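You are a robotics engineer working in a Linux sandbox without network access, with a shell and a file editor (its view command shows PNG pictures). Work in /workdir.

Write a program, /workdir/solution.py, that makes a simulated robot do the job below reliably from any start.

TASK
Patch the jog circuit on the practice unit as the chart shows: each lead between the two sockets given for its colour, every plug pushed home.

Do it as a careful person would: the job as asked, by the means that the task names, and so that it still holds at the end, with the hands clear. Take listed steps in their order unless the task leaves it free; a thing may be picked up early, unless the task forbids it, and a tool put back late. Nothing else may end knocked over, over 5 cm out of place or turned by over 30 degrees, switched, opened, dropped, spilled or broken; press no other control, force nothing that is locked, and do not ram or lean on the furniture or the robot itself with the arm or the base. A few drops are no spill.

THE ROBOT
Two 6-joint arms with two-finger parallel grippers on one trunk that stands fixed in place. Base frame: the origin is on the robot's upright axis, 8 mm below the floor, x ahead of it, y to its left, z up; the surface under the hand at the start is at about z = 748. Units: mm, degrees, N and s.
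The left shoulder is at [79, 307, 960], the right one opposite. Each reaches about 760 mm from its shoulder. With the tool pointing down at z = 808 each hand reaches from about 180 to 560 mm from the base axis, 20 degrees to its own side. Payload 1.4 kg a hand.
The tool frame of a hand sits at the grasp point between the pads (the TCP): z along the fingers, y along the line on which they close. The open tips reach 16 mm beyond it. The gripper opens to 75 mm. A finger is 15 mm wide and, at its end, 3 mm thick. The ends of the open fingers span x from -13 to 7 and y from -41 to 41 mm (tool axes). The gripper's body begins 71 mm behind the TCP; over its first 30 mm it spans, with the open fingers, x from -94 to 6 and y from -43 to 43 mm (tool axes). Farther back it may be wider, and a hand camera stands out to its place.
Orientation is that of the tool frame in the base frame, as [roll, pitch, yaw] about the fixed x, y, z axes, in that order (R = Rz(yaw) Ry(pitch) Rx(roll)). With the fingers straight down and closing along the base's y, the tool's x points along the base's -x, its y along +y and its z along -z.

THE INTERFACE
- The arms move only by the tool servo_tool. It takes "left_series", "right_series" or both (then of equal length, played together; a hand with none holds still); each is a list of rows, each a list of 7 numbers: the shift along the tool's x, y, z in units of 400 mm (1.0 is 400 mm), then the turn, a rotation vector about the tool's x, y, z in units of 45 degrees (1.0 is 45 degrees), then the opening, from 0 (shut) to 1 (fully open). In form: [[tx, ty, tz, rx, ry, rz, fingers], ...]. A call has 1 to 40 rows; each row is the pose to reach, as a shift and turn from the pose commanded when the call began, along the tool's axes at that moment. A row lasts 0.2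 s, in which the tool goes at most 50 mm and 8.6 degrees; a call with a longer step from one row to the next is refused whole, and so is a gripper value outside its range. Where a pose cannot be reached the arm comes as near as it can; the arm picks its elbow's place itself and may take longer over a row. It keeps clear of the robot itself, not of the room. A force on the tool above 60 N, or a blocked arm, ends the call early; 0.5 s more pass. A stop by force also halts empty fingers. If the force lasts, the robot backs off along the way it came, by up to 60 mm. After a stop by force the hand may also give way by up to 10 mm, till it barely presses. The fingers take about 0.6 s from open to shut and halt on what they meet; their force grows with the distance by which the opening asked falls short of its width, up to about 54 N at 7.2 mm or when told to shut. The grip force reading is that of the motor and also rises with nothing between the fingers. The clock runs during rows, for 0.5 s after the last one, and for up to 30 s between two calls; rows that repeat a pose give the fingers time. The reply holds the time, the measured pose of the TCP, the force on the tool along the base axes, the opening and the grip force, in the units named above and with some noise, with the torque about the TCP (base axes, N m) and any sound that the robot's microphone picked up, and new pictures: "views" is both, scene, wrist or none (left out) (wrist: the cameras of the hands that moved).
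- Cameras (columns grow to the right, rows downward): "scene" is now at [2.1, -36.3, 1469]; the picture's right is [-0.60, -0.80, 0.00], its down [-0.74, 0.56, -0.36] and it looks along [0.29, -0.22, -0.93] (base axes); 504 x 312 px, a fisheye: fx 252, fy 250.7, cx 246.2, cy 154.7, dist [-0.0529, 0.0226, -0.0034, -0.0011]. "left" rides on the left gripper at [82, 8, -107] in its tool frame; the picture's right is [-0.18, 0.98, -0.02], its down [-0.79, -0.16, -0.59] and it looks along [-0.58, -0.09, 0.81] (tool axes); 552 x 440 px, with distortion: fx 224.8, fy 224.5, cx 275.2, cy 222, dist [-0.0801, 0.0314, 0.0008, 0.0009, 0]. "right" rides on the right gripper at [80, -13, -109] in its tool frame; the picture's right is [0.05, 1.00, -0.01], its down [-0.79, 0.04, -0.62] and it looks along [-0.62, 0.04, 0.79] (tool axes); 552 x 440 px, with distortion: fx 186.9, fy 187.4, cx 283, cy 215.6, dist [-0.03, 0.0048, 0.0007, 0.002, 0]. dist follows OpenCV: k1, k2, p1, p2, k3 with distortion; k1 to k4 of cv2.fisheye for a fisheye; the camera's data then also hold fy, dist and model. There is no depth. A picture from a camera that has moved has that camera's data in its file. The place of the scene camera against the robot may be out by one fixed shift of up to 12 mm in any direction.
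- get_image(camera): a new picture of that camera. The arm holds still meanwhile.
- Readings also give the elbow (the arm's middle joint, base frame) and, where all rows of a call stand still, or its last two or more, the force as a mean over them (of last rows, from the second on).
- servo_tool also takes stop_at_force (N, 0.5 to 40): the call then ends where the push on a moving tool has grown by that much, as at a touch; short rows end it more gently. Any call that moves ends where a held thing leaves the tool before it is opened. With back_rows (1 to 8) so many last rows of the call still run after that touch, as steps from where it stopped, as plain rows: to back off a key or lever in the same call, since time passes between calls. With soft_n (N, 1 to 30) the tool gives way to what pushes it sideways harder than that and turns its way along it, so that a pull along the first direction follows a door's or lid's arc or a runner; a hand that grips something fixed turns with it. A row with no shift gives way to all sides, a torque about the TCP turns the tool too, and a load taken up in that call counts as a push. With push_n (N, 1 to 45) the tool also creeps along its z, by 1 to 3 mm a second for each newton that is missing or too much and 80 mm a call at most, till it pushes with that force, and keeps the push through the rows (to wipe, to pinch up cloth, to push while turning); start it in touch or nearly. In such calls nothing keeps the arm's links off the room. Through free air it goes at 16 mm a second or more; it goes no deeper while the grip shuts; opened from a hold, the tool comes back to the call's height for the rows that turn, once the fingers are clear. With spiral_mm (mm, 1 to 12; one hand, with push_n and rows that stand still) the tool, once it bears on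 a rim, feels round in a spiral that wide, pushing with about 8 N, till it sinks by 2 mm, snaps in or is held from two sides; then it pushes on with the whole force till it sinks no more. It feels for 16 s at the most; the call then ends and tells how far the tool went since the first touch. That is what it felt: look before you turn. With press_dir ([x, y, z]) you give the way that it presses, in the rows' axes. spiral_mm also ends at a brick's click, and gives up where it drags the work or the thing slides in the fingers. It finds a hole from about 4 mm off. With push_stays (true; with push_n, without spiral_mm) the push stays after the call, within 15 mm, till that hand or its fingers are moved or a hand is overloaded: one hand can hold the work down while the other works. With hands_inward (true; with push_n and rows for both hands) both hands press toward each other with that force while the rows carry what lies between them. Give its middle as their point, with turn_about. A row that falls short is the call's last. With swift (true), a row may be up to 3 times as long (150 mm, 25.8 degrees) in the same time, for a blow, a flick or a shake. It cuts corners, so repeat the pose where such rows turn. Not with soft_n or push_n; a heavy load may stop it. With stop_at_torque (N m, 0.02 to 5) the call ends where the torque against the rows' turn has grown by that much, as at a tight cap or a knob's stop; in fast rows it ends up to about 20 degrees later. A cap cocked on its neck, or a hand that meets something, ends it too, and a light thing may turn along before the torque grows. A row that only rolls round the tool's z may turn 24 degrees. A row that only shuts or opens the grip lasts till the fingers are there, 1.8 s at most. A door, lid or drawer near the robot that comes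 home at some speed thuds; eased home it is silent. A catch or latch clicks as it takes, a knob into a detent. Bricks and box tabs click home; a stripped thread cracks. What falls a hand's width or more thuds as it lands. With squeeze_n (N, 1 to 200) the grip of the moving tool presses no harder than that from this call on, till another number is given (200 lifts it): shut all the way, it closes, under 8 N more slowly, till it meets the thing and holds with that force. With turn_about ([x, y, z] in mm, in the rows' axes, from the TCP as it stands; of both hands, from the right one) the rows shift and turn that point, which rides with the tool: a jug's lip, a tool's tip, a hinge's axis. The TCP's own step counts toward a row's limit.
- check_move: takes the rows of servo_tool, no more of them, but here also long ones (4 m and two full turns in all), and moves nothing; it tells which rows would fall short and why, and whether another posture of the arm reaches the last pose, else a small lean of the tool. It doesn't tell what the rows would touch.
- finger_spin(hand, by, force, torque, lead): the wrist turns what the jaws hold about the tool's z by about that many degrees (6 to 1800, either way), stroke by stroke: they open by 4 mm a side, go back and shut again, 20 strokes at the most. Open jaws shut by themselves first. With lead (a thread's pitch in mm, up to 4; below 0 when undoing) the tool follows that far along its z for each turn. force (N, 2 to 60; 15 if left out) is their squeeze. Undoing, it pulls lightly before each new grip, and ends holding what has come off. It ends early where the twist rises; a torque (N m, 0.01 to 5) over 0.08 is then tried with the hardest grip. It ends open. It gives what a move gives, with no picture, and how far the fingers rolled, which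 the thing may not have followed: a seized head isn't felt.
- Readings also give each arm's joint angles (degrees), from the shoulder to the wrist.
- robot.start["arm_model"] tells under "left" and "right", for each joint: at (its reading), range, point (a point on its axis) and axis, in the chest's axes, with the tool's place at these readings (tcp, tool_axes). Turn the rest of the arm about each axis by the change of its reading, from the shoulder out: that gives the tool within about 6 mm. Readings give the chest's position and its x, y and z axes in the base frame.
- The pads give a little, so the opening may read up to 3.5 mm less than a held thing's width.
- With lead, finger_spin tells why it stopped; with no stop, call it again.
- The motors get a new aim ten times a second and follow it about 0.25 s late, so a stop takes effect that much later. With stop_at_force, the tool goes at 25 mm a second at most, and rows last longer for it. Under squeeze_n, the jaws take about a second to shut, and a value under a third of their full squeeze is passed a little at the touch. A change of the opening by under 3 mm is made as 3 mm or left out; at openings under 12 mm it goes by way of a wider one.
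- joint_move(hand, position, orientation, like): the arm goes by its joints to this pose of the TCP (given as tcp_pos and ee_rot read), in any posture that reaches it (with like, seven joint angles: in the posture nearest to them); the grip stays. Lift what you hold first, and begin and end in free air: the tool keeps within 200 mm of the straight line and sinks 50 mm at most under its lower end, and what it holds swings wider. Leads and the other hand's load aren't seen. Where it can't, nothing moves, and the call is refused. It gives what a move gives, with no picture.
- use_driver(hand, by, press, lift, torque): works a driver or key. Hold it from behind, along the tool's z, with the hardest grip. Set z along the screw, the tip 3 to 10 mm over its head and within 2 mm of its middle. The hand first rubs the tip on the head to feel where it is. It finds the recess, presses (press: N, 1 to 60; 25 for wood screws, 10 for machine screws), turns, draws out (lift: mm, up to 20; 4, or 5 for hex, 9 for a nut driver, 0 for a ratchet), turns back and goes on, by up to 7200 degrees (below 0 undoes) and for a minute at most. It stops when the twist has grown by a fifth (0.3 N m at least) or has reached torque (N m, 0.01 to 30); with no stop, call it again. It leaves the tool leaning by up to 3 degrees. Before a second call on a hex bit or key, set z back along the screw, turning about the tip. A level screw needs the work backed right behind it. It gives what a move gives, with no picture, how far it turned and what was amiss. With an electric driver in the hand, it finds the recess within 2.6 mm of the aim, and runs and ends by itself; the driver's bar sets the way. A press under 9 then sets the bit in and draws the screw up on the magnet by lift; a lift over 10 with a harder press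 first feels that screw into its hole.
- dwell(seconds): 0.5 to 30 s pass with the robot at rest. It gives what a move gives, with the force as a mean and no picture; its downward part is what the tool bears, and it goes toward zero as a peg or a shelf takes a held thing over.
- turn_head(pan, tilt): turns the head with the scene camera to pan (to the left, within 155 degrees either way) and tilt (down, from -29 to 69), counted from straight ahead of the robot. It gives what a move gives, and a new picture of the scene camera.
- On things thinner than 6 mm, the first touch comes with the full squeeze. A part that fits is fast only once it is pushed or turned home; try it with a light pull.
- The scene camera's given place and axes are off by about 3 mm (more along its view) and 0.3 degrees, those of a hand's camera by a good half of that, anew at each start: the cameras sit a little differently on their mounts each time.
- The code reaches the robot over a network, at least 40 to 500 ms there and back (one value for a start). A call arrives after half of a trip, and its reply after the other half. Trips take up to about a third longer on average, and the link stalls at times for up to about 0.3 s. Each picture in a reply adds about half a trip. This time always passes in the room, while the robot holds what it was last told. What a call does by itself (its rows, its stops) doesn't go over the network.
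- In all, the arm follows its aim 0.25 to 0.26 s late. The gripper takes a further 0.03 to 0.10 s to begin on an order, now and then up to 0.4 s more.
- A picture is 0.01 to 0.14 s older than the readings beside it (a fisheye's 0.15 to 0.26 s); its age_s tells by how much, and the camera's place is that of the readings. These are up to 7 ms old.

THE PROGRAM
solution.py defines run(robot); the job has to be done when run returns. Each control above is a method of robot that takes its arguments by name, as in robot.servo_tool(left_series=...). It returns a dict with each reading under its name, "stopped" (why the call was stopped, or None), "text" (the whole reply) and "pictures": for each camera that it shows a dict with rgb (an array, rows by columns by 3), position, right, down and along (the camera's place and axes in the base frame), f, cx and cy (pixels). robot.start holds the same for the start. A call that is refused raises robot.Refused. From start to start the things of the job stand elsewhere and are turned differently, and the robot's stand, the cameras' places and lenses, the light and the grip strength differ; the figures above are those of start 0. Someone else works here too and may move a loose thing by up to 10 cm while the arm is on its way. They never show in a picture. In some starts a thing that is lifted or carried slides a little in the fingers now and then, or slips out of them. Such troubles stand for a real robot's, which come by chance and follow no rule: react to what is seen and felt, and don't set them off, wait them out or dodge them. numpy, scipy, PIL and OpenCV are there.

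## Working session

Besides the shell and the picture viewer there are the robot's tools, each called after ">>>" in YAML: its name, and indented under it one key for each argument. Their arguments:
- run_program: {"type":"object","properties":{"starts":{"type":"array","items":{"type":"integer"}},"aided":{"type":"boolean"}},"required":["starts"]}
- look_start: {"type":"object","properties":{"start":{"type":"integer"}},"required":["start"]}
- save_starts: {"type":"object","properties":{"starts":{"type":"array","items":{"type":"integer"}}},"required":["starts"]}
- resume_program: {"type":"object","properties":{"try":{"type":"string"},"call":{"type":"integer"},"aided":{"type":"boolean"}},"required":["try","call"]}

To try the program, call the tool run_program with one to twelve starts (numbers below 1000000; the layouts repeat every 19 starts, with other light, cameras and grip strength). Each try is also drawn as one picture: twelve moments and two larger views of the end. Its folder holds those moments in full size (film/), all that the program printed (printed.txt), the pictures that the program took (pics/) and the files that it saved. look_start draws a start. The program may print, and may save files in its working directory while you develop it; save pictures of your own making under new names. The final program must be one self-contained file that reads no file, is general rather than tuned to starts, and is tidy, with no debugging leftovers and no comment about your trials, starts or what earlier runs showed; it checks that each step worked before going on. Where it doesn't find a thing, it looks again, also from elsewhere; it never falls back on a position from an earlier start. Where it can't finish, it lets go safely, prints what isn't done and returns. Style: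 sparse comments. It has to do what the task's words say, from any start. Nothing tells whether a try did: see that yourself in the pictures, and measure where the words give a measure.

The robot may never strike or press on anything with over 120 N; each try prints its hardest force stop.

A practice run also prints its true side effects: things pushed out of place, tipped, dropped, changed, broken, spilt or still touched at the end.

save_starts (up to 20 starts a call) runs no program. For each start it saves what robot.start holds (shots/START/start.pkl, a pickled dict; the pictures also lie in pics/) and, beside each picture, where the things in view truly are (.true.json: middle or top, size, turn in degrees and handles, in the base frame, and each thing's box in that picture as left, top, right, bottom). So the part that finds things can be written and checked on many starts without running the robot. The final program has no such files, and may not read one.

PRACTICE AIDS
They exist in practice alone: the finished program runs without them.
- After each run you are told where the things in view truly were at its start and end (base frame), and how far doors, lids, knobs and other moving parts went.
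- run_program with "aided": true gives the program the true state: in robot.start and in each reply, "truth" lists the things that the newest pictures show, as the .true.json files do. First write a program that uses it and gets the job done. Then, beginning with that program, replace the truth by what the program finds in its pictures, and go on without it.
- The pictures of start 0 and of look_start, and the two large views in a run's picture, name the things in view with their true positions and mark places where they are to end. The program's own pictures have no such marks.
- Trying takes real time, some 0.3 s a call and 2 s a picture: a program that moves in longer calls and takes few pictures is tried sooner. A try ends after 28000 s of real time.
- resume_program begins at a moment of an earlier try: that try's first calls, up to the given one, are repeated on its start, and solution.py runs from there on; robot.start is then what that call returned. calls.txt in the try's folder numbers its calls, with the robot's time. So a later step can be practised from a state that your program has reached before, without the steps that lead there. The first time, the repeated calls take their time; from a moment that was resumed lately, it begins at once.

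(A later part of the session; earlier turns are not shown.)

```bash
cd /workdir && cat src/10_base.py src/15_dev.py src/30_arm.py src/40_cell.py | cut -c1-220
```

```text
"""Patch the jog circuit: read the chart, then plug each lead into its two sockets."""
import base64
import itertools
import zlib

import cv2
import numpy as np
from scipy import ndimage
from scipy.optimize import least_squares
from scipy.spatial.transform import Rotation

SIDES = ("left", "right")
HUES = {"red": 355, "yellow": 50, "green": 145, "blue": 222}
UP = np.array([0.0, 0.0, 1.0])

# The unit and the plugs, in lengths where the socket pitch is 40; their true scale is measured.
# Unit frame: origin under the middle of the socket face, x into the unit, y to the left, z up.
SOCKETS = np.array([[0.0, 180 - 40 * k, 54.5] for k in range(10)])
UNIT_HALF, UNIT_DEPTH, UNIT_HEIGHT, FOOT_SPREAD = 208.0, 126.0, 96.0, 190.0
CONTROLS = np.array([[38, -180, 96], [110, 135, 128]])
DOT_ROW = 345.0
STROKE = 13.3
BARREL_RADIUS, BARREL_HALF, RELIEF_END, PIN_END = 6.35, 18.0, -31.0, 32.0
# The words printed on the face: a 400 x 81 bitmap whose top row is 90.5 above the bench.
LETTERING = (
@LETTERING@
)

# The slab that bears the arms, and the shoulders on it, in the base frame.
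SLAB = np.array([[-100, -435, 778], [173, 435, 850]])
SHOULDERS = [np.array([[-15, y - 75, 850], [138, y + 75, 1015]]) for y in (-300, 300)]
# The hand in tool axes; a finger's y counts outward from its pad.
FINGERTIP = np.array([7.0, 0.0, 16.0])
FINGER_PARTS = [
    np.array([[x, y, z] for x, t, z in part for y in (0, t)], float) for part in (
        [(7, 3, 16), (-8, 3, 16), (7, 7, 2), (-21, 7, 2)],
        [(7, 7, 2), (-21, 7, 2), (4, 20, -25), (-45, 20, -25)],
        [(4, 20, -25), (-45, 20, -25), (0, 31, -52), (-94, 31, -52), (0, 31, -71), (-94, 31, -71)])]


class Trouble(Exception):
    """A step did not work out."""


def frame(position=(0, 0, 0), rotation=None):
    T = np.eye(4)
    T[:3, 3] = position
    if rotation is not None:
        T[:3, :3] = rotation
    return T


def turn(vector):
    return cv2.Rodrigues(np.radians(np.asarray(vector, float)))[0]


def turn_vector(rotation):
    return Rotation.from_matrix(rotation).as_rotvec(degrees=True)


def nudge(step):
    return frame(step[:3], turn(step[3:]))


def difference(A, B):
    """The step, in A's axes, that leads from frame A to frame B."""
    D = np.linalg.inv(A) @ B
    return np.r_[D[:3, 3], turn_vector(D[:3, :3])]


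def apply(T, points):
    return np.asarray(points, float) @ T[:3, :3].T + T[:3, 3]


def unapply(T, points):
    return (np.asarray(points, float) - T[:3, 3]) @ T[:3, :3]


def shifted(T, shift):
    return frame(T[:3, 3] + shift, T[:3, :3])


def apart(A, B):
    return float(np.linalg.norm((A - B)[:3, 3]))


def heading(yaw, pitch=0.0):
    """Axes whose x points along the given yaw, raised by pitch."""
    return turn([0, 0, yaw]) @ turn([0, -pitch, 0])


def hand_axes(yaw, tilt):
    """Fingers down, swung forward by tilt; the camera trails behind the yaw direction."""
    return heading(yaw, tilt) @ np.diag([-1.0, 1.0, -1.0])


def yaw_of(vector):
    return float(np.degrees(np.arctan2(vector[1], vector[0])))


def wrap(angle):
    return (angle + 180) % 360 - 180


def corners(low, high):
    return np.array(list(itertools.product(*zip(low, high))), float)


def disc(radius):
    return cv2.getStructuringElement(cv2.MORPH_ELLIPSE, (2 * int(radius) + 1,) * 2)


def skin(parts):
    """Points spread along the edges and diagonals of convex parts."""
    points = np.concatenate([np.linspace(a, b, 5) for part in parts for a, b in itertools.combinations(part, 2)])
    return np.unique(points.round(1), axis=0)


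FINGER_SKIN, HAND_SKIN = skin(FINGER_PARTS), skin([corners([-94, -45, -101], [6, 45, -71])])


def finger_parts(width):
    return [(part + [0, width / 2, 0]) * [1, side, 1] for part in FINGER_PARTS for side in (-1, 1)]


class View:
    """A picture with its lens and its pose."""

    def __init__(self, picture):
        self.rgb = np.asarray(picture["rgb"], np.float32)
        self.grey = self.rgb.mean(-1)
        u, _, v = np.linalg.svd(np.array([picture["right"], picture["down"], picture["along"]], float).T)
        self.pose = frame(picture["position"], u @ v)
        self.focal = np.array([picture["f"], picture.get("fy", picture["f"])], float)
        self.centre = np.array([picture["cx"], picture["cy"]], float)
        self.dist = np.r_[picture.get("dist", []), np.zeros(5)][:5]
        self.fisheye = picture.get("model") == "fisheye"
        self.clear = np.zeros(self.grey.shape, np.uint8)
        self.clear[2:-2, 2:-2] = 1
        self.open = self.clear

    def lens(self, points):
        x, y, z = np.moveaxis(points, -1, 0)
        d = self.dist
        if self.fisheye:
            r = np.hypot(x, y) + 1e-9
            t = np.arctan2(r, z)
            k = t * np.polyval([d[3], d[2], d[1], d[0], 1], t * t) / r
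            return np.stack([x * k, y * k], -1) * self.focal + self.centre
        z = np.maximum(z, 1e-3)
        x, y = x / z, y / z
        r = x * x + y * y
        k = 1 + d[0] * r + d[1] * r * r + d[4] * r ** 3
        bent = np.stack([x * k + 2 * d[2] * x * y + d[3] * (r + 2 * x * x),
                         y * k + 2 * d[3] * x * y + d[2] * (r + 2 * y * y)], -1)
        valid = (r < 4.5) & (1 + 3 * d[0] * r + 5 * d[1] * r * r > 0.2)
        return np.where(valid[..., None], bent * self.focal + self.centre, -999.0)

    def pixels(self, points):
        return self.lens(unapply(self.pose, points))

    def sample(self, points, *images):
        """The given images at the places where a grid of base points appears."""
        at = self.pixels(points).astype(np.float32)
        return [cv2.remap(image, at, None, cv2.INTER_LINEAR) for image in images]

    def cover(self, solids, margin=0):
        """The pixels on which the given convex solids appear."""
        mask = np.zeros(self.grey.shape, np.uint8)
        for solid in solids:
            at = self.pixels(solid)
            at = at[at[:, 0] > -900]
            if len(at) > 2:
                cv2.fillConvexPoly(mask, cv2.convexHull((at * 8).astype(np.int32)), 1, shift=3)
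        return cv2.dilate(mask, disc(margin)) > 0


NOW = [0, 0, None, None, None]  # DEV
np.set_printoptions(precision=1, suppress=True, linewidth=200)  # DEV
def dbg(*a):  # DEV
    print('[%d %.0fs]' % (NOW[0], NOW[1]), *[round(float(x), 2) if isinstance(x, (float, np.floating)) else x for x in a], file=NOW[3], flush=True)  # DEV
def pp(P):  # DEV
    return np.r_[P[:3, 3], yaw_of(P[:3, 0]), np.degrees(np.arcsin(P[2, 0]))]  # DEV
def err(colour, P):  # DEV
    for t in NOW[2] or []:  # DEV
        if t['name'] == 'practice unit': NOW[4] = frame([*t['centre'][:2], t['foot_top_z'][0]], heading(t['yaw'] + 90)) @ frame([-t['size'][1] / 2, 0, 0])  # DEV
    T = [t for t in NOW[2] or [] if t['name'] == colour + ' practice plug']  # DEV
    if not T or NOW[4] is None: return 'err -'  # DEV
    E = [np.r_[apply(P, [6.7, 0, 0]) - unapply(NOW[4], t['centre']), (yaw_of(P[:3, 0]) - t['yaw'] + yaw_of(NOW[4][:3, 0])) % 180 - 90, t['tilt'] - 90] for t in T]  # DEV
    return 'err %s' % min(E, key=lambda e: np.linalg.norm(e[:3])).round().astype(int)  # DEV
class Arm:
    """One arm's kinematics, and how its true pose differs from its readings."""
    JOINTS = [0, 1, 3, 4, 5, 6]
    # Joint offsets, sag per N m, shift and turn of the camera on its bracket, and a shift of the whole arm.
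    DOUBT = np.array([.7, .9, .9, 3.5, 2.5, 3.5, .001, .12, .12, .8, .9, .001, 2, 2, 2.5, .2, .2, .2, 12, 8, 6])
    STIFFNESS = np.array([200, 200, 200, 15, 15, 10])

    def __init__(self, side, start):
        self.side = side
        model = start["arm_model"][side]
        chest = frame(start["chest position"], np.array(start["chest axes"], float).T)
        self.rest = np.array(model["at"])[self.JOINTS]
        self.range = np.array(model["range"])[self.JOINTS]
        self.points = apply(chest, np.array(model["point"])[self.JOINTS])
        axes = np.array(model["axis"])[self.JOINTS] @ chest[:3, :3].T
        self.axes = axes / np.linalg.norm(axes, axis=1, keepdims=True)
        self.tool = chest @ frame(model["tcp"], Rotation.from_matrix(np.array(model["tool_axes"]).T).as_matrix())
        tool, p, axes = self.chain([0, 0, 90, 0, 90, 0])
        wrist = np.r_[p[4, :2], p[5, 2]]
        self.base = np.r_[p[0, :2], p[1, 2]]
        self.wrist = unapply(tool, wrist)
        self.links = [np.linalg.norm(b - a) for a, b in zip([self.base, *p[1:4]], [*p[1:4], wrist])]
        self.crank = np.arctan2(p[3, 2] - p[2, 2], p[3, 0] - p[2, 0])
        self.signs = np.sign([axes[0, 2], axes[4, 2], axes[5, 0]])
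        self.errors, self.site = np.zeros(len(self.DOUBT)), np.eye(4)
        self.take_readings(start)
        self.command, self.adrift = self.read, False
        self.opening, self.origin, self.mishaps = 30, None, []
        self.bracket = np.linalg.inv(self.read) @ View(start["pictures"][side]).pose

    def take_readings(self, reply):
        rotation = Rotation.from_euler("xyz", reply[self.side + "_ee_rot"], degrees=True).as_matrix()
        self.read = frame(reply[self.side + "_tcp_pos"], rotation)
        self.width, self.angles = reply[self.side + "_grip_width"], reply[self.side + "_joint angles"]
        self.force = np.array(reply.get(self.side + "_mean force", reply[self.side + "_contact_force"]), float)

    def chain(self, angles):
        """The tool frame, and a point on and the direction of each joint's axis."""
        T, points, axes = np.eye(4), [], []
        for point, axis, angle in zip(self.points, self.axes, np.asarray(angles) - self.rest):
            points.append(apply(T, point))
            axes.append(T[:3, :3] @ axis)
            R = turn(axis * angle)
            T = T @ frame(point - R @ point, R)
        return T @ self.tool, np.array(points), np.array(axes)

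    def solve(self, T):
        offset, upper, fore, hand = self.links
        wrist = apply(T, self.wrist) - self.base
        swing = np.arctan2(wrist[1], wrist[0])
        x, _, z = (turn([0, 0, -np.degrees(swing)]) @ T[:3, :3]).T
        dip = np.arctan2(-z[2], z[0])
        out = np.hypot(wrist[0], wrist[1]) - offset - hand * np.cos(dip)
        high = wrist[2] + hand * np.sin(dip)
        bend = np.arccos(np.clip((out ** 2 + high ** 2 - upper ** 2 - fore ** 2) / (2 * upper * fore), -1, 1))
        lean = np.arctan2(out, high) - np.arctan2(fore * np.sin(bend), upper + fore * np.cos(bend))
        elbow = bend + self.crank
        unrolled = -np.array([np.sin(dip), 0, np.cos(dip)])
        roll = np.arctan2(np.linalg.det([unrolled, x, z]), unrolled @ x)
        return np.degrees([self.signs[0] * swing, lean, elbow, dip - lean - elbow + np.pi / 2,
                           np.pi / 2 + self.signs[1] * np.arcsin(np.clip(z[1], -1, 1)), self.signs[2] * roll])

    def joints(self, T):
        angles = self.solve(shifted(self.site @ T, -self.errors[18:]))
        return angles - self.slack(angles, self.errors)

    def leeway(self, T):
        """How many degrees the tightest joint has left at this pose."""
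        angles = self.joints(T)
        return min((angles - self.range[:, 0]).min(), (self.range[:, 1] - angles).min(), (angles[2] - 30) / 1.5)

    def misgivings(self, T):
        """How often something has gone wrong at about this pose."""
        return sum(apart(T, bad) < 25 and np.trace(T[:3, :3].T @ bad[:3, :3]) > 2.9 for bad in self.mishaps)

    def slack(self, angles, errors):
        tool, p, axes = self.chain(angles)
        centres = np.array([p[1], (p[1] + p[2]) / 2, (p[2] + p[3]) / 2, (p[3] + p[4]) / 2, p[5],
                            apply(tool, [-40, 0, -70])])
        weights = np.array([0, 14, 10, 4.5, 4, 7]) / 1000
        levers = np.array([weights[i:] @ (centres[i:] - p[i]) for i in range(6)])
        return errors[:6] + errors[6:12] * (levers[:, 0] * axes[:, 1] - levers[:, 1] * axes[:, 0])

    def corrected(self, read, errors):
        angles = self.solve(read)
        bent = self.chain(angles + self.slack(angles, errors))[0]
        return shifted(read @ np.linalg.inv(self.chain(angles)[0]) @ bent, errors[18:])

    def true(self, read):
        """Where the hand is, in the unit's frame, at a given reading."""
        return np.linalg.inv(self.site) @ self.corrected(read, self.errors)

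    def reading_for(self, T):
        read = self.site @ T
        for _ in range(3):
            read = read @ np.linalg.inv(self.true(read)) @ T
        return read

    def loaded(self, read, point, force):
        """The command under which the soft joints stay at a pose while a point of the tool exerts a force."""
        angles = self.solve(read)
        tool, p, axes = self.chain(angles)
        torques = (axes * np.cross(apply(tool, point) - p, force)).sum(1) / 1000
        return read @ np.linalg.inv(tool) @ self.chain(angles + np.degrees(torques / self.STIFFNESS))[0]

    def between(self, A, B):
        """Poses from A to B: the hand goes straight and turns the way its joints can."""
        a, b = self.solve(self.site @ A), self.solve(self.site @ B)
        count = int(max(np.linalg.norm((B - A)[:3, 3]) / 25, abs(b - a).max() / 7)) + 1
        poses = [frame((A + (B - A) * part)[:3, 3], self.site[:3, :3].T @ self.chain(a + (b - a) * part)[0][:3, :3])
                 for part in np.arange(1, count) / count]
        return [*poses, B]

    def balls(self, T, opening):
        """Balls that stand for forearm, wrist, camera and hand, and where the readings then put the base."""
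        tool, p, _ = self.chain(self.joints(T))
        base = T @ np.linalg.inv(tool)
        p, camera = apply(base, p), apply(self.bracket, [0, 0, -3])
        hand = np.r_[np.linspace([-44, 0, -105], self.wrist, 3), np.linspace(camera, [10, 0, -105], 4), HAND_SKIN,
                     FINGER_SKIN + [0, opening / 2, 0], (FINGER_SKIN + [0, opening / 2, 0]) * [1, -1, 1]]
        motor = p[4] + 0.8 * (p[4] - apply(T, self.wrist))
        centres = np.r_[np.linspace(p[2], p[3], 5), [motor], apply(T, hand)]
        return centres, np.pad([45, 38, 38, 38, 45, 40, 36, 36, 42, 14, 6, 6, 6], (0, len(centres) - 13)), base

    def mount(self, errors):
        return frame(self.bracket[:3, 3] + errors[12:15], turn(errors[15:18]) @ self.bracket[:3, :3])

    def place(self, view, camera=None):
        """Sets where a view and its hand were: as given, or else by the readings."""
        view.pose = self.true(view.read) @ self.mount(self.errors) if camera is None else camera
        view.tool = view.pose @ np.linalg.inv(self.mount(self.errors))


class Cell:
    """Keeps the unit's place and the arms' errors up to date; poses are in the unit's frame."""
    # The unit's x, y, z, yaw and scale, as far as the head's picture tells them.
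    UNIT_DOUBT = np.array([20, 20, 14, 2.5, 0.035])

    def __init__(self, robot):
        self.robot = robot
        self.face = Face()
        self.arms = {side: Arm(side, robot.start) for side in SIDES}
        self.slots = {side: 5 + k * len(Arm.DOUBT) + np.arange(len(Arm.DOUBT)) for k, side in enumerate(SIDES)}
        self.believe(np.r_[0, 0, 742, 0, 1, np.zeros(2 * len(Arm.DOUBT))])
        self.doubt = np.diag(np.r_[self.UNIT_DOUBT, Arm.DOUBT, Arm.DOUBT] ** 2)
        self.bench_colour = {}
        self.filled, self.presses, self.unseated, self.snapped = {}, {}, set(), set()

    def believe(self, state):
        self.state, self.scale, self.unit = state, state[4], frame(state[:3], heading(state[3]))
        for side, slots in self.slots.items():
            self.arms[side].errors, self.arms[side].site = state[slots], self.unit

    def unsettle(self, pushed=0):
        """Allows for the unit having been shifted, by about so much away from the robot."""
        self.believe(np.r_[apply(self.unit, [pushed, 0, 0]), self.state[3:]])
        self.doubt[[0, 1, 3], [0, 1, 3]] += [400, 400, 25]

    def middle(self):
        return apply(self.unit, [UNIT_DEPTH * self.scale / 2, 0, 0])

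    def seat(self, socket):
        """The pose of a plug that is home in this socket."""
        return frame((SOCKETS[socket] - [BARREL_HALF, 0, 0]) * self.scale)

    def linearise(self, arm, misfit, state):
        base = misfit(state)
        slope = np.zeros((len(base), len(state)))
        for i in [*range(5), *self.slots[arm.side]]:
            slope[:, i] = (misfit(state + 1e-3 * (np.arange(len(state)) == i)) - base) / 1e-3
        return base, slope

    def learn(self, arm, misfit, noise, limit):
        """An iterated Kalman step toward misfit(state) = 0, unless that is more surprising than the limit."""
        state = self.state
        for _ in range(2):
            base, slope = self.linearise(arm, misfit, state)
            base = base + slope @ (self.state - state)
            weight = np.linalg.inv(slope @ self.doubt @ slope.T + noise)
            gain = self.doubt @ slope.T @ weight
            state = self.state - gain @ base
        self.last_surprise = (base, base @ weight @ base)  # DEV
        if base @ weight @ base > limit:
            return False
        keep = np.eye(len(state)) - gain @ slope
        self.doubt = keep @ self.doubt @ keep.T + gain @ noise @ gain.T
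        self.believe(state)
        return True

    def sight_tips(self, arm, view, backdrop):
        """Learns how the camera sits from the fingertips, against a picture in which they stood elsewhere."""
        offsets = [fingertip_offset(view, backdrop, arm.width, side) for side in (-1, 1)]
        if any(offset is None for offset in offsets):
            return False
        tips = np.array([[7, side * (arm.width / 2 + 1.5), 14] for side in (-1, 1)])
        seen = view.pixels(apply(view.tool, tips)) + offsets

        def misfit(state):
            return (view.lens(unapply(arm.mount(state[self.slots[arm.side]]), tips)) - seen).ravel()

        return self.learn(arm, misfit, np.eye(4) * 0.4 ** 2, 40)

    def sight_face(self, arm, view, strained):
        """The camera's pose as the face shows it, or None; a free arm's errors are learnt from it."""
        def camera(state):
            errors, unit = state[self.slots[arm.side]], frame(state[:3], heading(state[3]))
            T = np.linalg.inv(unit) @ arm.corrected(view.read, errors) @ arm.mount(errors)
            return frame(T[:3, 3] / state[4], T[:3, :3])

        expected = camera(self.state)
        shown, = view.sample(SOCKETS[None] * self.scale, view.open)
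        if expected[0, 3] > -50 or shown.sum() < 2:
            return None
        _, slope = self.linearise(arm, lambda state: difference(expected, camera(state)), self.state)
        spread = slope @ self.doubt @ slope.T
        found = self.face.locate(view, expected, 6, 0.5) if np.trace(spread) < 25 else None
        found = found or self.face.hunt(view, expected, spread + np.diag([32, 32, 32, 2, 2, 2]))
        if found is None:
            dbg('face none', expected[:3, 3])  # DEV
            return None
        seen, noise = found
        play = np.diag([0.7, 0.7, 0.7, 0.25, 0.25, 0.25]) ** 2

        def misfit(state):
            return difference(seen, camera(state))

        if not strained and not self.learn(arm, misfit, noise + play, 45):
            dbg('SURPRISE', *self.last_surprise, self.face.last)  # DEV
            if np.trace(noise[:3, :3]) > 9:
                return None
            self.unsettle()
            self.learn(arm, misfit, noise + 4 * play, np.inf)
        if not strained: dbg('face', arm.side, self.face.last[:2], *self.last_surprise, self.state[:4], 1000 * self.scale)  # DEV
        seen = seen @ nudge(noise @ np.linalg.inv(noise + (25 if strained else 4) * play) @ misfit(self.state))
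        return frame(seen[:3, 3] * self.scale, seen[:3, :3])

    def look(self, arm, reply=None, strained=False):
        """A picture from a hand, placed as exactly as what it shows allows."""
        if reply is None or arm.side not in reply["pictures"]:
            reply = self.robot.get_image(camera=arm.side)
        view = View(reply["pictures"][arm.side])
        view.read = view.pose @ np.linalg.inv(arm.bracket)
        arm.place(view)
        hand = [apply(view.tool, part) for part in (*finger_parts(arm.width), corners([-98, -45, -95], [4, 45, -56]))]
        view.open = view.clear * ~view.cover(hand)
        view.clear = view.clear * ~view.cover(hand, 2)
        self.tint(view, arm.side)
        view.clear[cv2.dilate(view.vivid, disc(1)) > 0.3] = 0
        seen = self.sight_face(arm, view, strained)
        view.anchored = seen is not None
        arm.place(view, seen)
        return view

    def tint(self, view, camera):
        x, y = np.meshgrid(np.arange(-110.0, -15, 4), np.arange(-220.0, 220, 4))
        rgb, clear = view.sample(np.stack([x, y, 0 * x], -1), view.rgb, view.clear)
        if clear.mean() > 0.25:
            self.bench_colour[camera] = np.median(rgb[clear > 0], 0)
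        view.colours = colour_maps(view, self.bench_colour.get(camera, np.percentile(view.rgb, 75, axis=(0, 1))))
        view.vivid = np.max(list(view.colours.values()), 0)

    def loose_plugs(self, view, colour, **where):
        fixed = [apply(self.seat(socket), np.r_[BARREL, RELIEF] * self.scale)
                 for socket in self.filled if self.filled[socket] == colour]
        body = [corners([6, y, 6], [UNIT_DEPTH, y + 50, UNIT_HEIGHT - 4]) * self.scale for y in range(-200, 200, 50)]
        view.loose = view.open * ~view.cover([corners(*CONTROLS) * self.scale, *body, *fixed], 3)
        return find_plugs(view, colour, self.scale, **where)
```

```bash
cd /workdir && cat src/45_mover.py src/50_plan.py
```

```text
class Mover(Cell):
    """Moves the hands about the bench without touching what stands there."""

    def __init__(self, robot):
        super().__init__(robot)
        self.chart = None
        self.parked = set()
        self.snap_heard = False

    def call(self, name, **arguments):
        try:
            reply = getattr(self.robot, name)(**arguments)
        except self.robot.Refused as refusal:
            raise Trouble("%s was refused: %s" % (name, refusal)) from refusal
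        for arm in self.arms.values():
            arm.take_readings(reply)
        self.snap_heard |= "snap" in reply["text"]
        return reply

    def play(self, arm, poses, views):
        rows = [[*(difference(arm.command, pose) / [400, 400, 400, 45, 45, 45]).tolist(), arm.opening / 75]
                for pose in poses]
        reply = self.call("servo_tool", **{arm.side + "_series": rows}, views=views)
        reply["short"] = bool(reply["stopped"]) or "out of reach" in reply["text"]
        arm.command = poses[-1]
        for halted in self.arms.values() if reply["stopped"] else [arm] * reply["short"]:
            halted.command, halted.adrift = halted.read, True
        extra = [l for l in reply['text'].split('\n') if not l.startswith(('left_', 'right_', 'chest', 'head', 'time', 'stops so')) and 'joints allow' not in l]  # DEV
        if extra: dbg('REPLY', extra)  # DEV
        return reply

    def command(self, arm, targets, speed, rest=0, views="none"):
        """Sends the hand through poses given as its readings would show them."""
        poses = [arm.command]
        for target in targets:
            start = poses[-1]
            step = difference(start, target)
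            count = int(max(np.linalg.norm(step[:3]) / (speed / 5), np.linalg.norm(step[3:]) / 7.4)) + 1
            poses += [start @ nudge(step * k / count) for k in range(1, count + 1)]
        poses = poses[1:] + poses[-1:] * rest
        while True:
            count = next((k for k, pose in enumerate(poses)
                          if k == 40 or np.linalg.norm(difference(arm.command, pose)[3:]) > 100), len(poses))
            reply = self.play(arm, poses[:count], views if count == len(poses) else "none")
            poses = poses[count:]
            if not poses or reply["short"]:
                return reply

    def move(self, arm, *targets, speed=200, rest=0, views="none"):
        """Takes the hand through the given true poses."""
        reply = self.command(arm, [arm.reading_for(target) for target in targets], speed, rest, views)
        held_back = rest and apart(arm.read, arm.command) > 45
        if held_back:
            self.command(arm, [arm.read], 120)
        if reply["short"] or held_back:
            arm.adrift = True
            arm.mishaps.append(targets[-1])
            raise Trouble("the %s hand did not get where it should" % arm.side)
        return reply

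    def settle(self, arm):
        """Makes the commanded pose known again after a move that ended early."""
        if arm.adrift:
            pose, arm.adrift = arm.read, False
            angles = Rotation.from_matrix(pose[:3, :3]).as_euler("xyz", degrees=True)
            reply = self.call("joint_move", hand=arm.side, position=pose[:3, 3].tolist(), orientation=angles.tolist(),
                              like=list(arm.angles))
            arm.command = arm.read if reply["stopped"] else pose
            dbg('NOTE settle', difference(pose, arm.read))  # DEV

    def grip(self, arm, opening, views="none"):
        arm.opening = opening
        return self.play(arm, [arm.command] * 2, views)

    def obstacles(self, exempt=None):
        """Boxes to keep clear of, each as a frame with its low and high corner."""
        s, chart = self.scale, (np.eye(4), [150, -320, -50], [450, 320, 290])
        if self.chart is not None:
            chart = (np.linalg.inv(self.unit) @ self.chart, [-95, -230, -150], [150, 230, 200])
        return [(np.eye(4), [0, -UNIT_HALF * s, -50], np.array([UNIT_DEPTH, UNIT_HALF, UNIT_HEIGHT]) * s),
                (np.eye(4), *CONTROLS * s), chart,
                *((self.seat(socket), [RELIEF_END * s - 7, -6, -6], [20, 6, 6]) for socket in set(self.filled) - {exempt})]

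    def nuisances(self):
        """Boxes whose places are less sure: the slab, and the cords that stick out from the sockets."""
        droop = frame([RELIEF_END * self.scale, 0, 0], heading(0, 14))
        return [(np.linalg.inv(self.unit), *SLAB),
                *((self.seat(socket) @ droop, [-90, -2, -2], [0, 2, 2]) for socket in self.filled)]

    def clearance(self, arm, T, opening, boxes, load=None):
        centres, radii, base = arm.balls(T, opening)
        gaps = [(centres[:, 2] - radii)[radii > 0].min() - 24]
        if load is not None:
            centres, radii = np.r_[centres, apply(T, load)], np.r_[radii, np.full(len(load), 3)]
        for box, low, high in [*((base, *part) for part in (SLAB, *SHOULDERS)), *boxes]:
            beyond = np.maximum(low - unapply(box, centres), unapply(box, centres) - high)
            gaps.append((np.linalg.norm(beyond.clip(0), axis=1) + beyond.max(1).clip(None, 0) - radii).min())
        return min(gaps)

    def route(self, arm, goal, load=None):
        """The lowest way to the goal that keeps clear of things."""
        start, boxes, opening = arm.true(arm.command), self.obstacles() + self.nuisances(), max(arm.opening, arm.width)
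        ends = [(T[:3, 3], self.clearance(arm, T, opening, boxes, load) - 1) for T in (start, goal)]

        def room(T):
            wanted = min(22, *(gap + 0.15 * max(np.linalg.norm(T[:3, 3] - end) - 60, 0) for end, gap in ends))
            return min(self.clearance(arm, T, opening, boxes, load) - wanted, 5 * (arm.leeway(T) - 1))

        def over(T, height, back, tilt):
            outward = (T[:3, 3] - unapply(self.unit, arm.base)) * [1, 1, 0]
            easy = hand_axes(yaw_of(T[:3, 1]) - 90, 10) if tilt else T[:3, :3]
            high = T[:3, 3] + UP * max(0, height - T[2, 3])
            return frame(high - back * outward / np.linalg.norm(outward), easy)

        best = (-12, None)
        for tilt, back, height in itertools.product((False, True), (0, 40, -40), (0, 75, 100, 130, 175, 230, 300)):
            stops = [start, over(start, height, 0, False), over(start, height, back, tilt),
                     over(goal, height, back, tilt), over(goal, height, 0, False), goal]
            if tilt:
                stops[1], stops[4] = over(start, min(height, 70), 0, False), over(goal, min(height, 70), 0, False)
            poses = [T for a, b in zip(stops, stops[1:]) if not np.allclose(a, b) for T in arm.between(a, b)]
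            worst = 0
            for T in poses[:-1]:
                worst = min(worst, room(T))
                if worst < best[0]:
                    break
            if worst == 0:
                return poses or [goal]
            if worst > best[0]:
                best = (worst, poses)
        dbg('ROUTE tight', best[0])  # DEV
        if best[1] is None:
            raise Trouble("the %s hand has no clear way" % arm.side)
        return best[1]

    def home(self, arm):
        sign = np.sign(arm.base[1])
        place = [*(arm.base[:2] + [170, 170 * sign]), self.unit[2, 3] + 260]
        return np.linalg.inv(self.unit) @ frame(place, hand_axes(45 * sign, 10))

    def park(self, arm):
        if arm.side not in self.parked:
            self.move(arm, *self.route(arm, self.home(arm)), speed=240)
            self.parked.add(arm.side)
        self.settle(arm)

    def carry(self, arm, poses, speed=200):
        """Takes a loaded hand through the poses bit by bit, and back again if its lead is caught."""
        passed = [arm.true(arm.command)]
        for k in range(0, len(poses), 2):
            self.move(arm, *poses[k:k + 2], speed=speed)
            dbg('carry', apart(arm.read, arm.command), np.linalg.norm(arm.force))  # DEV
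            if apart(arm.read, arm.command) > 18 or np.linalg.norm(arm.force) > 25:
                arm.mishaps.append(poses[-1])
                self.move(arm, poses[k], *passed[::-1], speed=120, rest=1)
                raise Trouble("the lead in the %s hand is caught" % arm.side)
            passed += poses[k:k + 2]

    def travel(self, arm, goal, load=None):
        """Takes one hand to the goal with the other out of its way, and looks from there."""
        for other in self.arms.values():
            if other is not arm or arm.adrift and load is None:
                self.park(other)
        self.parked.discard(arm.side)
        poses = self.route(arm, goal, load)
        if load is not None and self.filled:
            self.carry(arm, poses)
            poses = poses[-1:]
        return self.look(arm, self.move(arm, *poses, rest=1, views="wrist"))

    def vantage(self, point, distance, tilts, arms, yaw=0):
        """The handiest arm and pose whose camera shows a point beside the fingers, or None."""
        boxes, best = self.obstacles(), (np.inf, None)
        for arm, tilt, swing, far in itertools.product(arms, tilts, (0, -20, 20, -45, 45, -75, 75), (1, 1.25)):
            cost = abs(swing) + abs(tilt - tilts[0]) + 100 * far + 35 * (arm.side in self.parked)
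            T = frame(point, hand_axes(yaw + swing, tilt)) @ frame(
                -apply(arm.bracket, np.array([0, -0.35, 0.94]) * distance * far))
            if cost < best[0] and arm.leeway(T) > 8 and self.clearance(arm, T, 40, boxes) > 30 + 99 * arm.misgivings(T):
                best = (cost, (arm, T))
        return best[1]

    def peek(self, point, distance, tilts, arms, yaw=0, opening=30):
        """A hand's view of a point, or None if no hand gets to a place for it."""
        for _ in range(2):
            place = self.vantage(point, distance, tilts, arms, yaw)
            if place is None:
                break
            place[0].opening = opening
            try:
                return self.travel(*place)
            except Trouble:
                place[0].mishaps.append(place[1])
        return None

    def head_view(self, pan, tilt):
        self.call("turn_head", pan=pan, tilt=tilt)
        return View(self.robot.get_image(camera="scene")["pictures"]["scene"])

    def find_unit(self, measured=False):
        """Takes the unit's place from the head's pictures, and its scale too unless that is measured."""
        best = (0.6, None)
        ahead = yaw_of(self.state[:2])
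        for pan, tilt in ((0, 52), (35, 52), (-35, 52), (15, 62), (-15, 42), (65, 55), (-65, 55)):
            view = self.head_view(ahead + pan, tilt)
            best = max(best, self.face.search(view, self.state[2]), key=lambda found: found[0])
            if best[0] > 0.8:
                break
        if best[1] is None:
            raise Trouble("the practice unit was not found")
        unit, scale = best[1]
        self.believe(np.r_[unit[:3, 3], yaw_of(unit[:3, 0]), self.scale if measured else scale, self.state[5:]])
        dbg('unit', self.state[:4], self.scale)  # DEV


class Planner(Mover):
    """Chooses the hand and the grip for a plug, and a place to lay it down if it has to be taken anew."""
    # Grips as (tilt, lean, skew, shift toward the pin), each with a cost; only a firm one can plug in.
    TILTS = {31: 0, 26: 6, 37: 6, 23: 14}
    FIRM_GRIPS = [(cost + 1.5 * abs(lean) + 0.8 * abs(skew), (tilt, lean, skew, 0)) for tilt, cost in TILTS.items()
                  for lean in (0, -8, 8, -16, 16) for skew in (0, -14, 14, -27, 27)]
    ANY_GRIPS = sorted((0.4 * abs(tilt - 14) + abs(lean) + 0.6 * abs(skew) + cost, (tilt, lean, skew + about, shift))
                       for tilt in (14, 0, 28, 42) for lean in (0, -13, 13, -26, 26) for skew in (0, -22, 22)
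                       for about in (0, 180) for shift, cost in ((0, 0), (14, 14)))
    CORD_GRIPS = sorted((0.7 * tilt + 0.4 * abs(skew), (tilt, 0, skew + about, 6))
                        for tilt in (0, 14, 28) for skew in (0, -25, 25) for about in (0, 180))

    def __init__(self, robot):
        super().__init__(robot)
        self.workers, self.bench, self.cords = [], None, np.zeros((0, 3))

    def hold(self, tilt, lean=0, skew=0, shift=0):
        """The hand's pose in the frame of a plug that it takes off the bench."""
        depth = (BARREL_RADIUS * self.scale - 1.4 - 9 * abs(np.sin(np.radians(lean)))) / np.cos(np.radians(lean))
        tip = frame([np.interp(tilt, [0, 23, 31], [-10, -7.5, -4]), 0, -depth], hand_axes(0, tilt))
        return frame([(shift - 6) * self.scale, 0, 0], turn([lean, 0, 0]) @ heading(skew)) @ tip @ frame(-FINGERTIP)

    def gape(self, grip):
        return 24 + 14 * abs(np.sin(np.radians(grip[2])))

    def hover(self, plug, grip, lift):
        return shifted(plug @ self.hold(*grip), heading(yaw_of(plug[:3, 0])) @ turn([grip[1], 0, 0]) @ UP * lift)

    def eased(self, arm, plug, grip):
        """The grip, skewed a little if the wrist doesn't turn that far."""
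        return min(((*grip[:2], grip[2] + skew, grip[3]) for skew in (0, -4, 4, -8, 8, -12, 12)),
                   key=lambda other: max(0, 3 - arm.leeway(self.hover(plug, other, 0))))

    def awkwardness(self, arm, T, opening, exempt=None):
        """A cost for how near a pose comes to the joints' ends, to solid things and to the cords."""
        leeway = arm.leeway(T)
        firm = self.clearance(arm, T, opening, self.obstacles(exempt)) if leeway > 4 else -1
        if firm < 0:
            return np.inf
        soft = self.clearance(arm, T, opening, self.nuisances())
        return 2 * max(0, 10 - leeway) + max(0, 8 - firm) ** 2 + 2 * max(0, 8 - soft) + 60 * arm.misgivings(T)

    def headroom(self, ends, way=UP):
        """How far the fixed cords stay from a line that is lifted this way."""
        offsets, span = self.cords[self.cords[:, 2] > ends[:, 2].min()] - ends[0], (ends[1] - ends[0])[:2]
        offsets = (offsets - np.outer(offsets[:, 2] / way[2], way))[:, :2]
        offsets -= np.outer(np.clip(offsets @ span / (span @ span), 0, 1), span)
        return np.linalg.norm(offsets, axis=1).min(initial=99)

    def openness(self, plug):
        """How much room a plug has to come up in; below 0 it lies under something."""
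        return self.headroom(apply(plug, np.array([[-20, 0, 2], [28, 0, 2]]) * self.scale)) - 5

    def finger_room(self, plug, grip):
        low, reach = self.hover(plug, grip, 0), self.gape(grip) / 2 + 2
        tips = apply(low, FINGERTIP + [[-4, -reach, 0], [-4, reach, 0]])
        return self.headroom(tips, (self.hover(plug, grip, 1) - low)[:3, 3])

    def best_grip(self, arm, plug, grips, limit=np.inf):
        best = (limit, None)
        for cost, grip in grips:
            if cost >= best[0]:
                break
            room = self.finger_room(plug, grip)
            if room < 3:
                continue
            low, high = (self.hover(plug, grip, lift) for lift in (0, 60))
            cost += self.awkwardness(arm, low, self.gape(grip)) + 60 * arm.misgivings(high) + 6 * max(0, 12 - room)
            if cost < best[0] and self.awkwardness(arm, high, self.gape(grip)) < np.inf:
                best = (cost, grip)
        return best if best[1] else (np.inf, None)

    def best_roll(self, arm, socket, hold):
        """The cost of plugging in with this hand, and the plug's pose at home, rolled as suits the arm."""
        options = []
        for roll in (0, -12, 12, -24, 24, -36, 36):
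            seat = self.seat(socket) @ frame(rotation=turn([roll, 0, 0]))
            cost = abs(roll) + sum(self.awkwardness(arm, shifted(seat @ hold, shift), 14, socket)
                                   for shift in ([-1, 0, 0], [-20, 0, 0], [-35, 0, 20]))
            options.append((cost / 2, seat))
        return min(options, key=lambda option: option[0])

    def pluggers(self, socket):
        """For each hand, the grips with which it can fill this socket; the cheapest first."""
        costs = {(arm, tilt): self.best_roll(arm, socket, self.hold(tilt))[0] + 5 * (arm.side in self.parked)
                 for arm in self.workers for tilt in self.TILTS}
        least = min(costs.values())
        if least == np.inf:
            raise Trouble("no hand reaches socket %d from the left" % (socket + 1))
        return {arm: sorted((cost + costs[arm, grip[0]] - least, grip) for cost, grip in self.FIRM_GRIPS)
                for arm in self.workers}

    def plugger(self, socket):
        """The hand and the tilt that suit a socket best."""
        arm, grips = min(self.pluggers(socket).items(), key=lambda option: option[1][0])
        return arm, grips[0][1][0]

    def direct(self, plug, pluggers, limit=np.inf):
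        """The cost, hand and grip for taking a plug straight to its socket."""
        best = (np.inf, None, None)
        for arm, grips in pluggers.items():
            cost, grip = self.best_grip(arm, plug, grips, min(limit, best[0]))
            if grip:
                best = (cost, arm, grip)
        return best

    def inland(self, point):
        """How far a point lies within the part of the bench that things were seen to lie on."""
        return cv2.pointPolygonTest(self.bench, apply(self.unit, point)[:2].tolist(), True)

    def spots(self, plug, others, shunned):
        """Places on the bench to lay a plug down, each with a cost; the cheapest first."""
        spots = []
        for x, y in itertools.product((-70, -95), range(-300, 301, 20)):
            margin = self.inland([x, y, 0])
            if margin < -25 or shunned[0] < y < shunned[1]:
                continue
            for yaw in range(-135, 136, 15):
                spot = frame([x, y, BARREL_RADIUS * self.scale], heading(yaw))
                crowding = sum(max(0, 50 - apart(spot, other)) for other in others)
                crowding += 2 * max(0, 15 - self.openness(spot))
                astray = 0.3 * max(0, -self.inland(apply(spot, [-130, 0, 0])))
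                if plug[0, 0] < -0.5:
                    # A lead that is turned round pushes its other plug toward the middle.
                    astray += 80 * (yaw * plug[1, 3] > 0) + 0.7 * np.clip(230 - abs(y), 0, 60)
                spots.append((0.2 * apart(spot, plug) + astray + 2 * crowding + max(0, 5 - margin), spot))
        return sorted(spots, key=lambda spot: spot[0])

    def detour(self, plug, spots, socket, pluggers):
        """The cost, hand, grip and spot for laying a plug down where it is easier to take."""
        takers = []
        for arm, about in itertools.product(self.workers, (False, True)):
            cost, grip = self.best_grip(arm, plug, [one for one in self.ANY_GRIPS if (one[1][2] > 90) == about])
            if grip:
                takers.append((cost + 10 * (arm.side in self.parked), arm, grip, (grip[0], 0, 180 * about, 0)))
        best = (np.inf, None, None, None)
        plain = {arm: [one for one in grips if not any(one[1][1:])][:2] for arm, grips in pluggers.items()}
        for cost, spot in spots if takers else []:
            if cost >= best[0]:
                break
            cost, arm, grip = min(((self.best_grip(arm, spot, [(cost + taking, laid)], best[0])[0], arm, grip)
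                                   for taking, arm, grip, laid in takers), key=lambda option: option[0])
            for spring in (-15, 15):
                if cost < best[0]:
                    cost += min(self.direct(spot @ frame(rotation=heading(spring)), plain)[0],
                                200 + apart(spot, self.seat(socket)) / 2) / 2
            if cost < best[0]:
                best = (cost, arm, grip, spot)
        return best

    def drawing(self, plug, cord, pluggers):
        """The cost, hand, grip, place on the cord and pull for drawing a plug out into the open."""
        options = []
        for k, place in enumerate(cord[::3] or [plug]):
            handle = frame([*place[:2, 3], max(place[2, 3] - 4, BARREL_RADIUS * self.scale)], heading(yaw_of(place[:, 0])))
            yaw = yaw_of(apply(plug, [10, 0, 0]) - place[:3, 3])
            takers = [(arm, *self.best_grip(arm, handle, self.CORD_GRIPS)) for arm in self.workers]
            for swing, length in itertools.product((0, -30, 30, -60, 60)[:max(1, 5 - 2 * (k // 2))], (50, 85, 120, 160)):
                pull = heading(yaw + swing) @ [-length, 0, 0]
                end = frame([*(plug[:3, 3] + pull)[:2], BARREL_RADIUS * self.scale], heading(yaw + swing / 2))
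                cost = 4 * k + 0.15 * (abs(swing) + length) + 4 * max(0, 30 - self.openness(end))
                cost += 3 * max(0, 5 - self.inland(end[:3, 3])) + 0.3 * max(0, -self.inland(handle[:3, 3] + pull))
                options += [(cost + taking, arm, grip, handle, pull, end) for arm, taking, grip in takers if grip]
        best = (np.inf,)
        for cost, arm, grip, handle, pull, end in sorted(options, key=lambda option: option[0]):
            for way in (shifted(handle, pull * part / 4) for part in range(1, 5) if cost < best[0]):
                cost += self.awkwardness(arm, self.hover(way, grip, 5), 20) / 4 + 30 * (self.finger_room(way, grip) < 3)
            if cost < best[0]:
                cost += min(self.direct(end, pluggers, 80)[0], 80)
            if cost < best[0]:
                best = (cost, arm, grip, handle, pull)
        return best

    def hoisted(self, arm, tilt, y, height):
        """The cost and the hand's pose for letting a lead hang down in front of the face."""
        poses = [(0.2 * abs(yaw) + 0.2 * abs(pitch - 45),
                  frame([-55, y, height * self.scale], heading(yaw, pitch)) @ frame([55, 0, 0]) @ self.hold(tilt))
                 for yaw in (0, -25, 25, -50, 50) for pitch in (45, 30, 15)]
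        return min(((cost + self.awkwardness(arm, T, 14), T) for cost, T in poses), key=lambda option: option[0])

    def relaying(self, socket, sockets):
        """The hand, its tilt, its poses, the far plug's place and the next socket for laying a lead anew."""
        ys = SOCKETS[:, 1] * self.scale
        loops = [[ys[k] for k in self.filled if self.filled[k] == colour and k != socket] for colour in HUES]
        options = []
        for arm, tilt, target in itertools.product(self.workers, (31, 23), sockets):
            reach = self.TILTS[tilt] + sum(self.best_roll(arm, k, self.hold(tilt))[0] for k in (socket, target))
            for y in range(-250, 251, 20):
                crowding = sum(np.clip(min(y - min(loop), max(loop) - y) + 80, 0, 80) for loop in loops if loop)
                options.append((reach + 2 * crowding + 0.4 * abs(abs(y - ys[target]) - 300), arm, tilt, y, target))
        best = (np.inf, None)
        for cost, arm, tilt, y, target in sorted(options, key=lambda option: option[0]):
            if cost + 10 < best[0]:
                costs, lifts = zip(self.hoisted(arm, tilt, ys[socket], 360), self.hoisted(arm, tilt, y, 425))
                best = min(best, (cost + sum(costs), (arm, tilt, lifts, y, target)), key=lambda option: option[0])
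        self.note = best[0]  # DEV
        if best[1] is None:
            raise Trouble("no hand can lift the %s lead" % self.filled[socket])
        return best[1]
```

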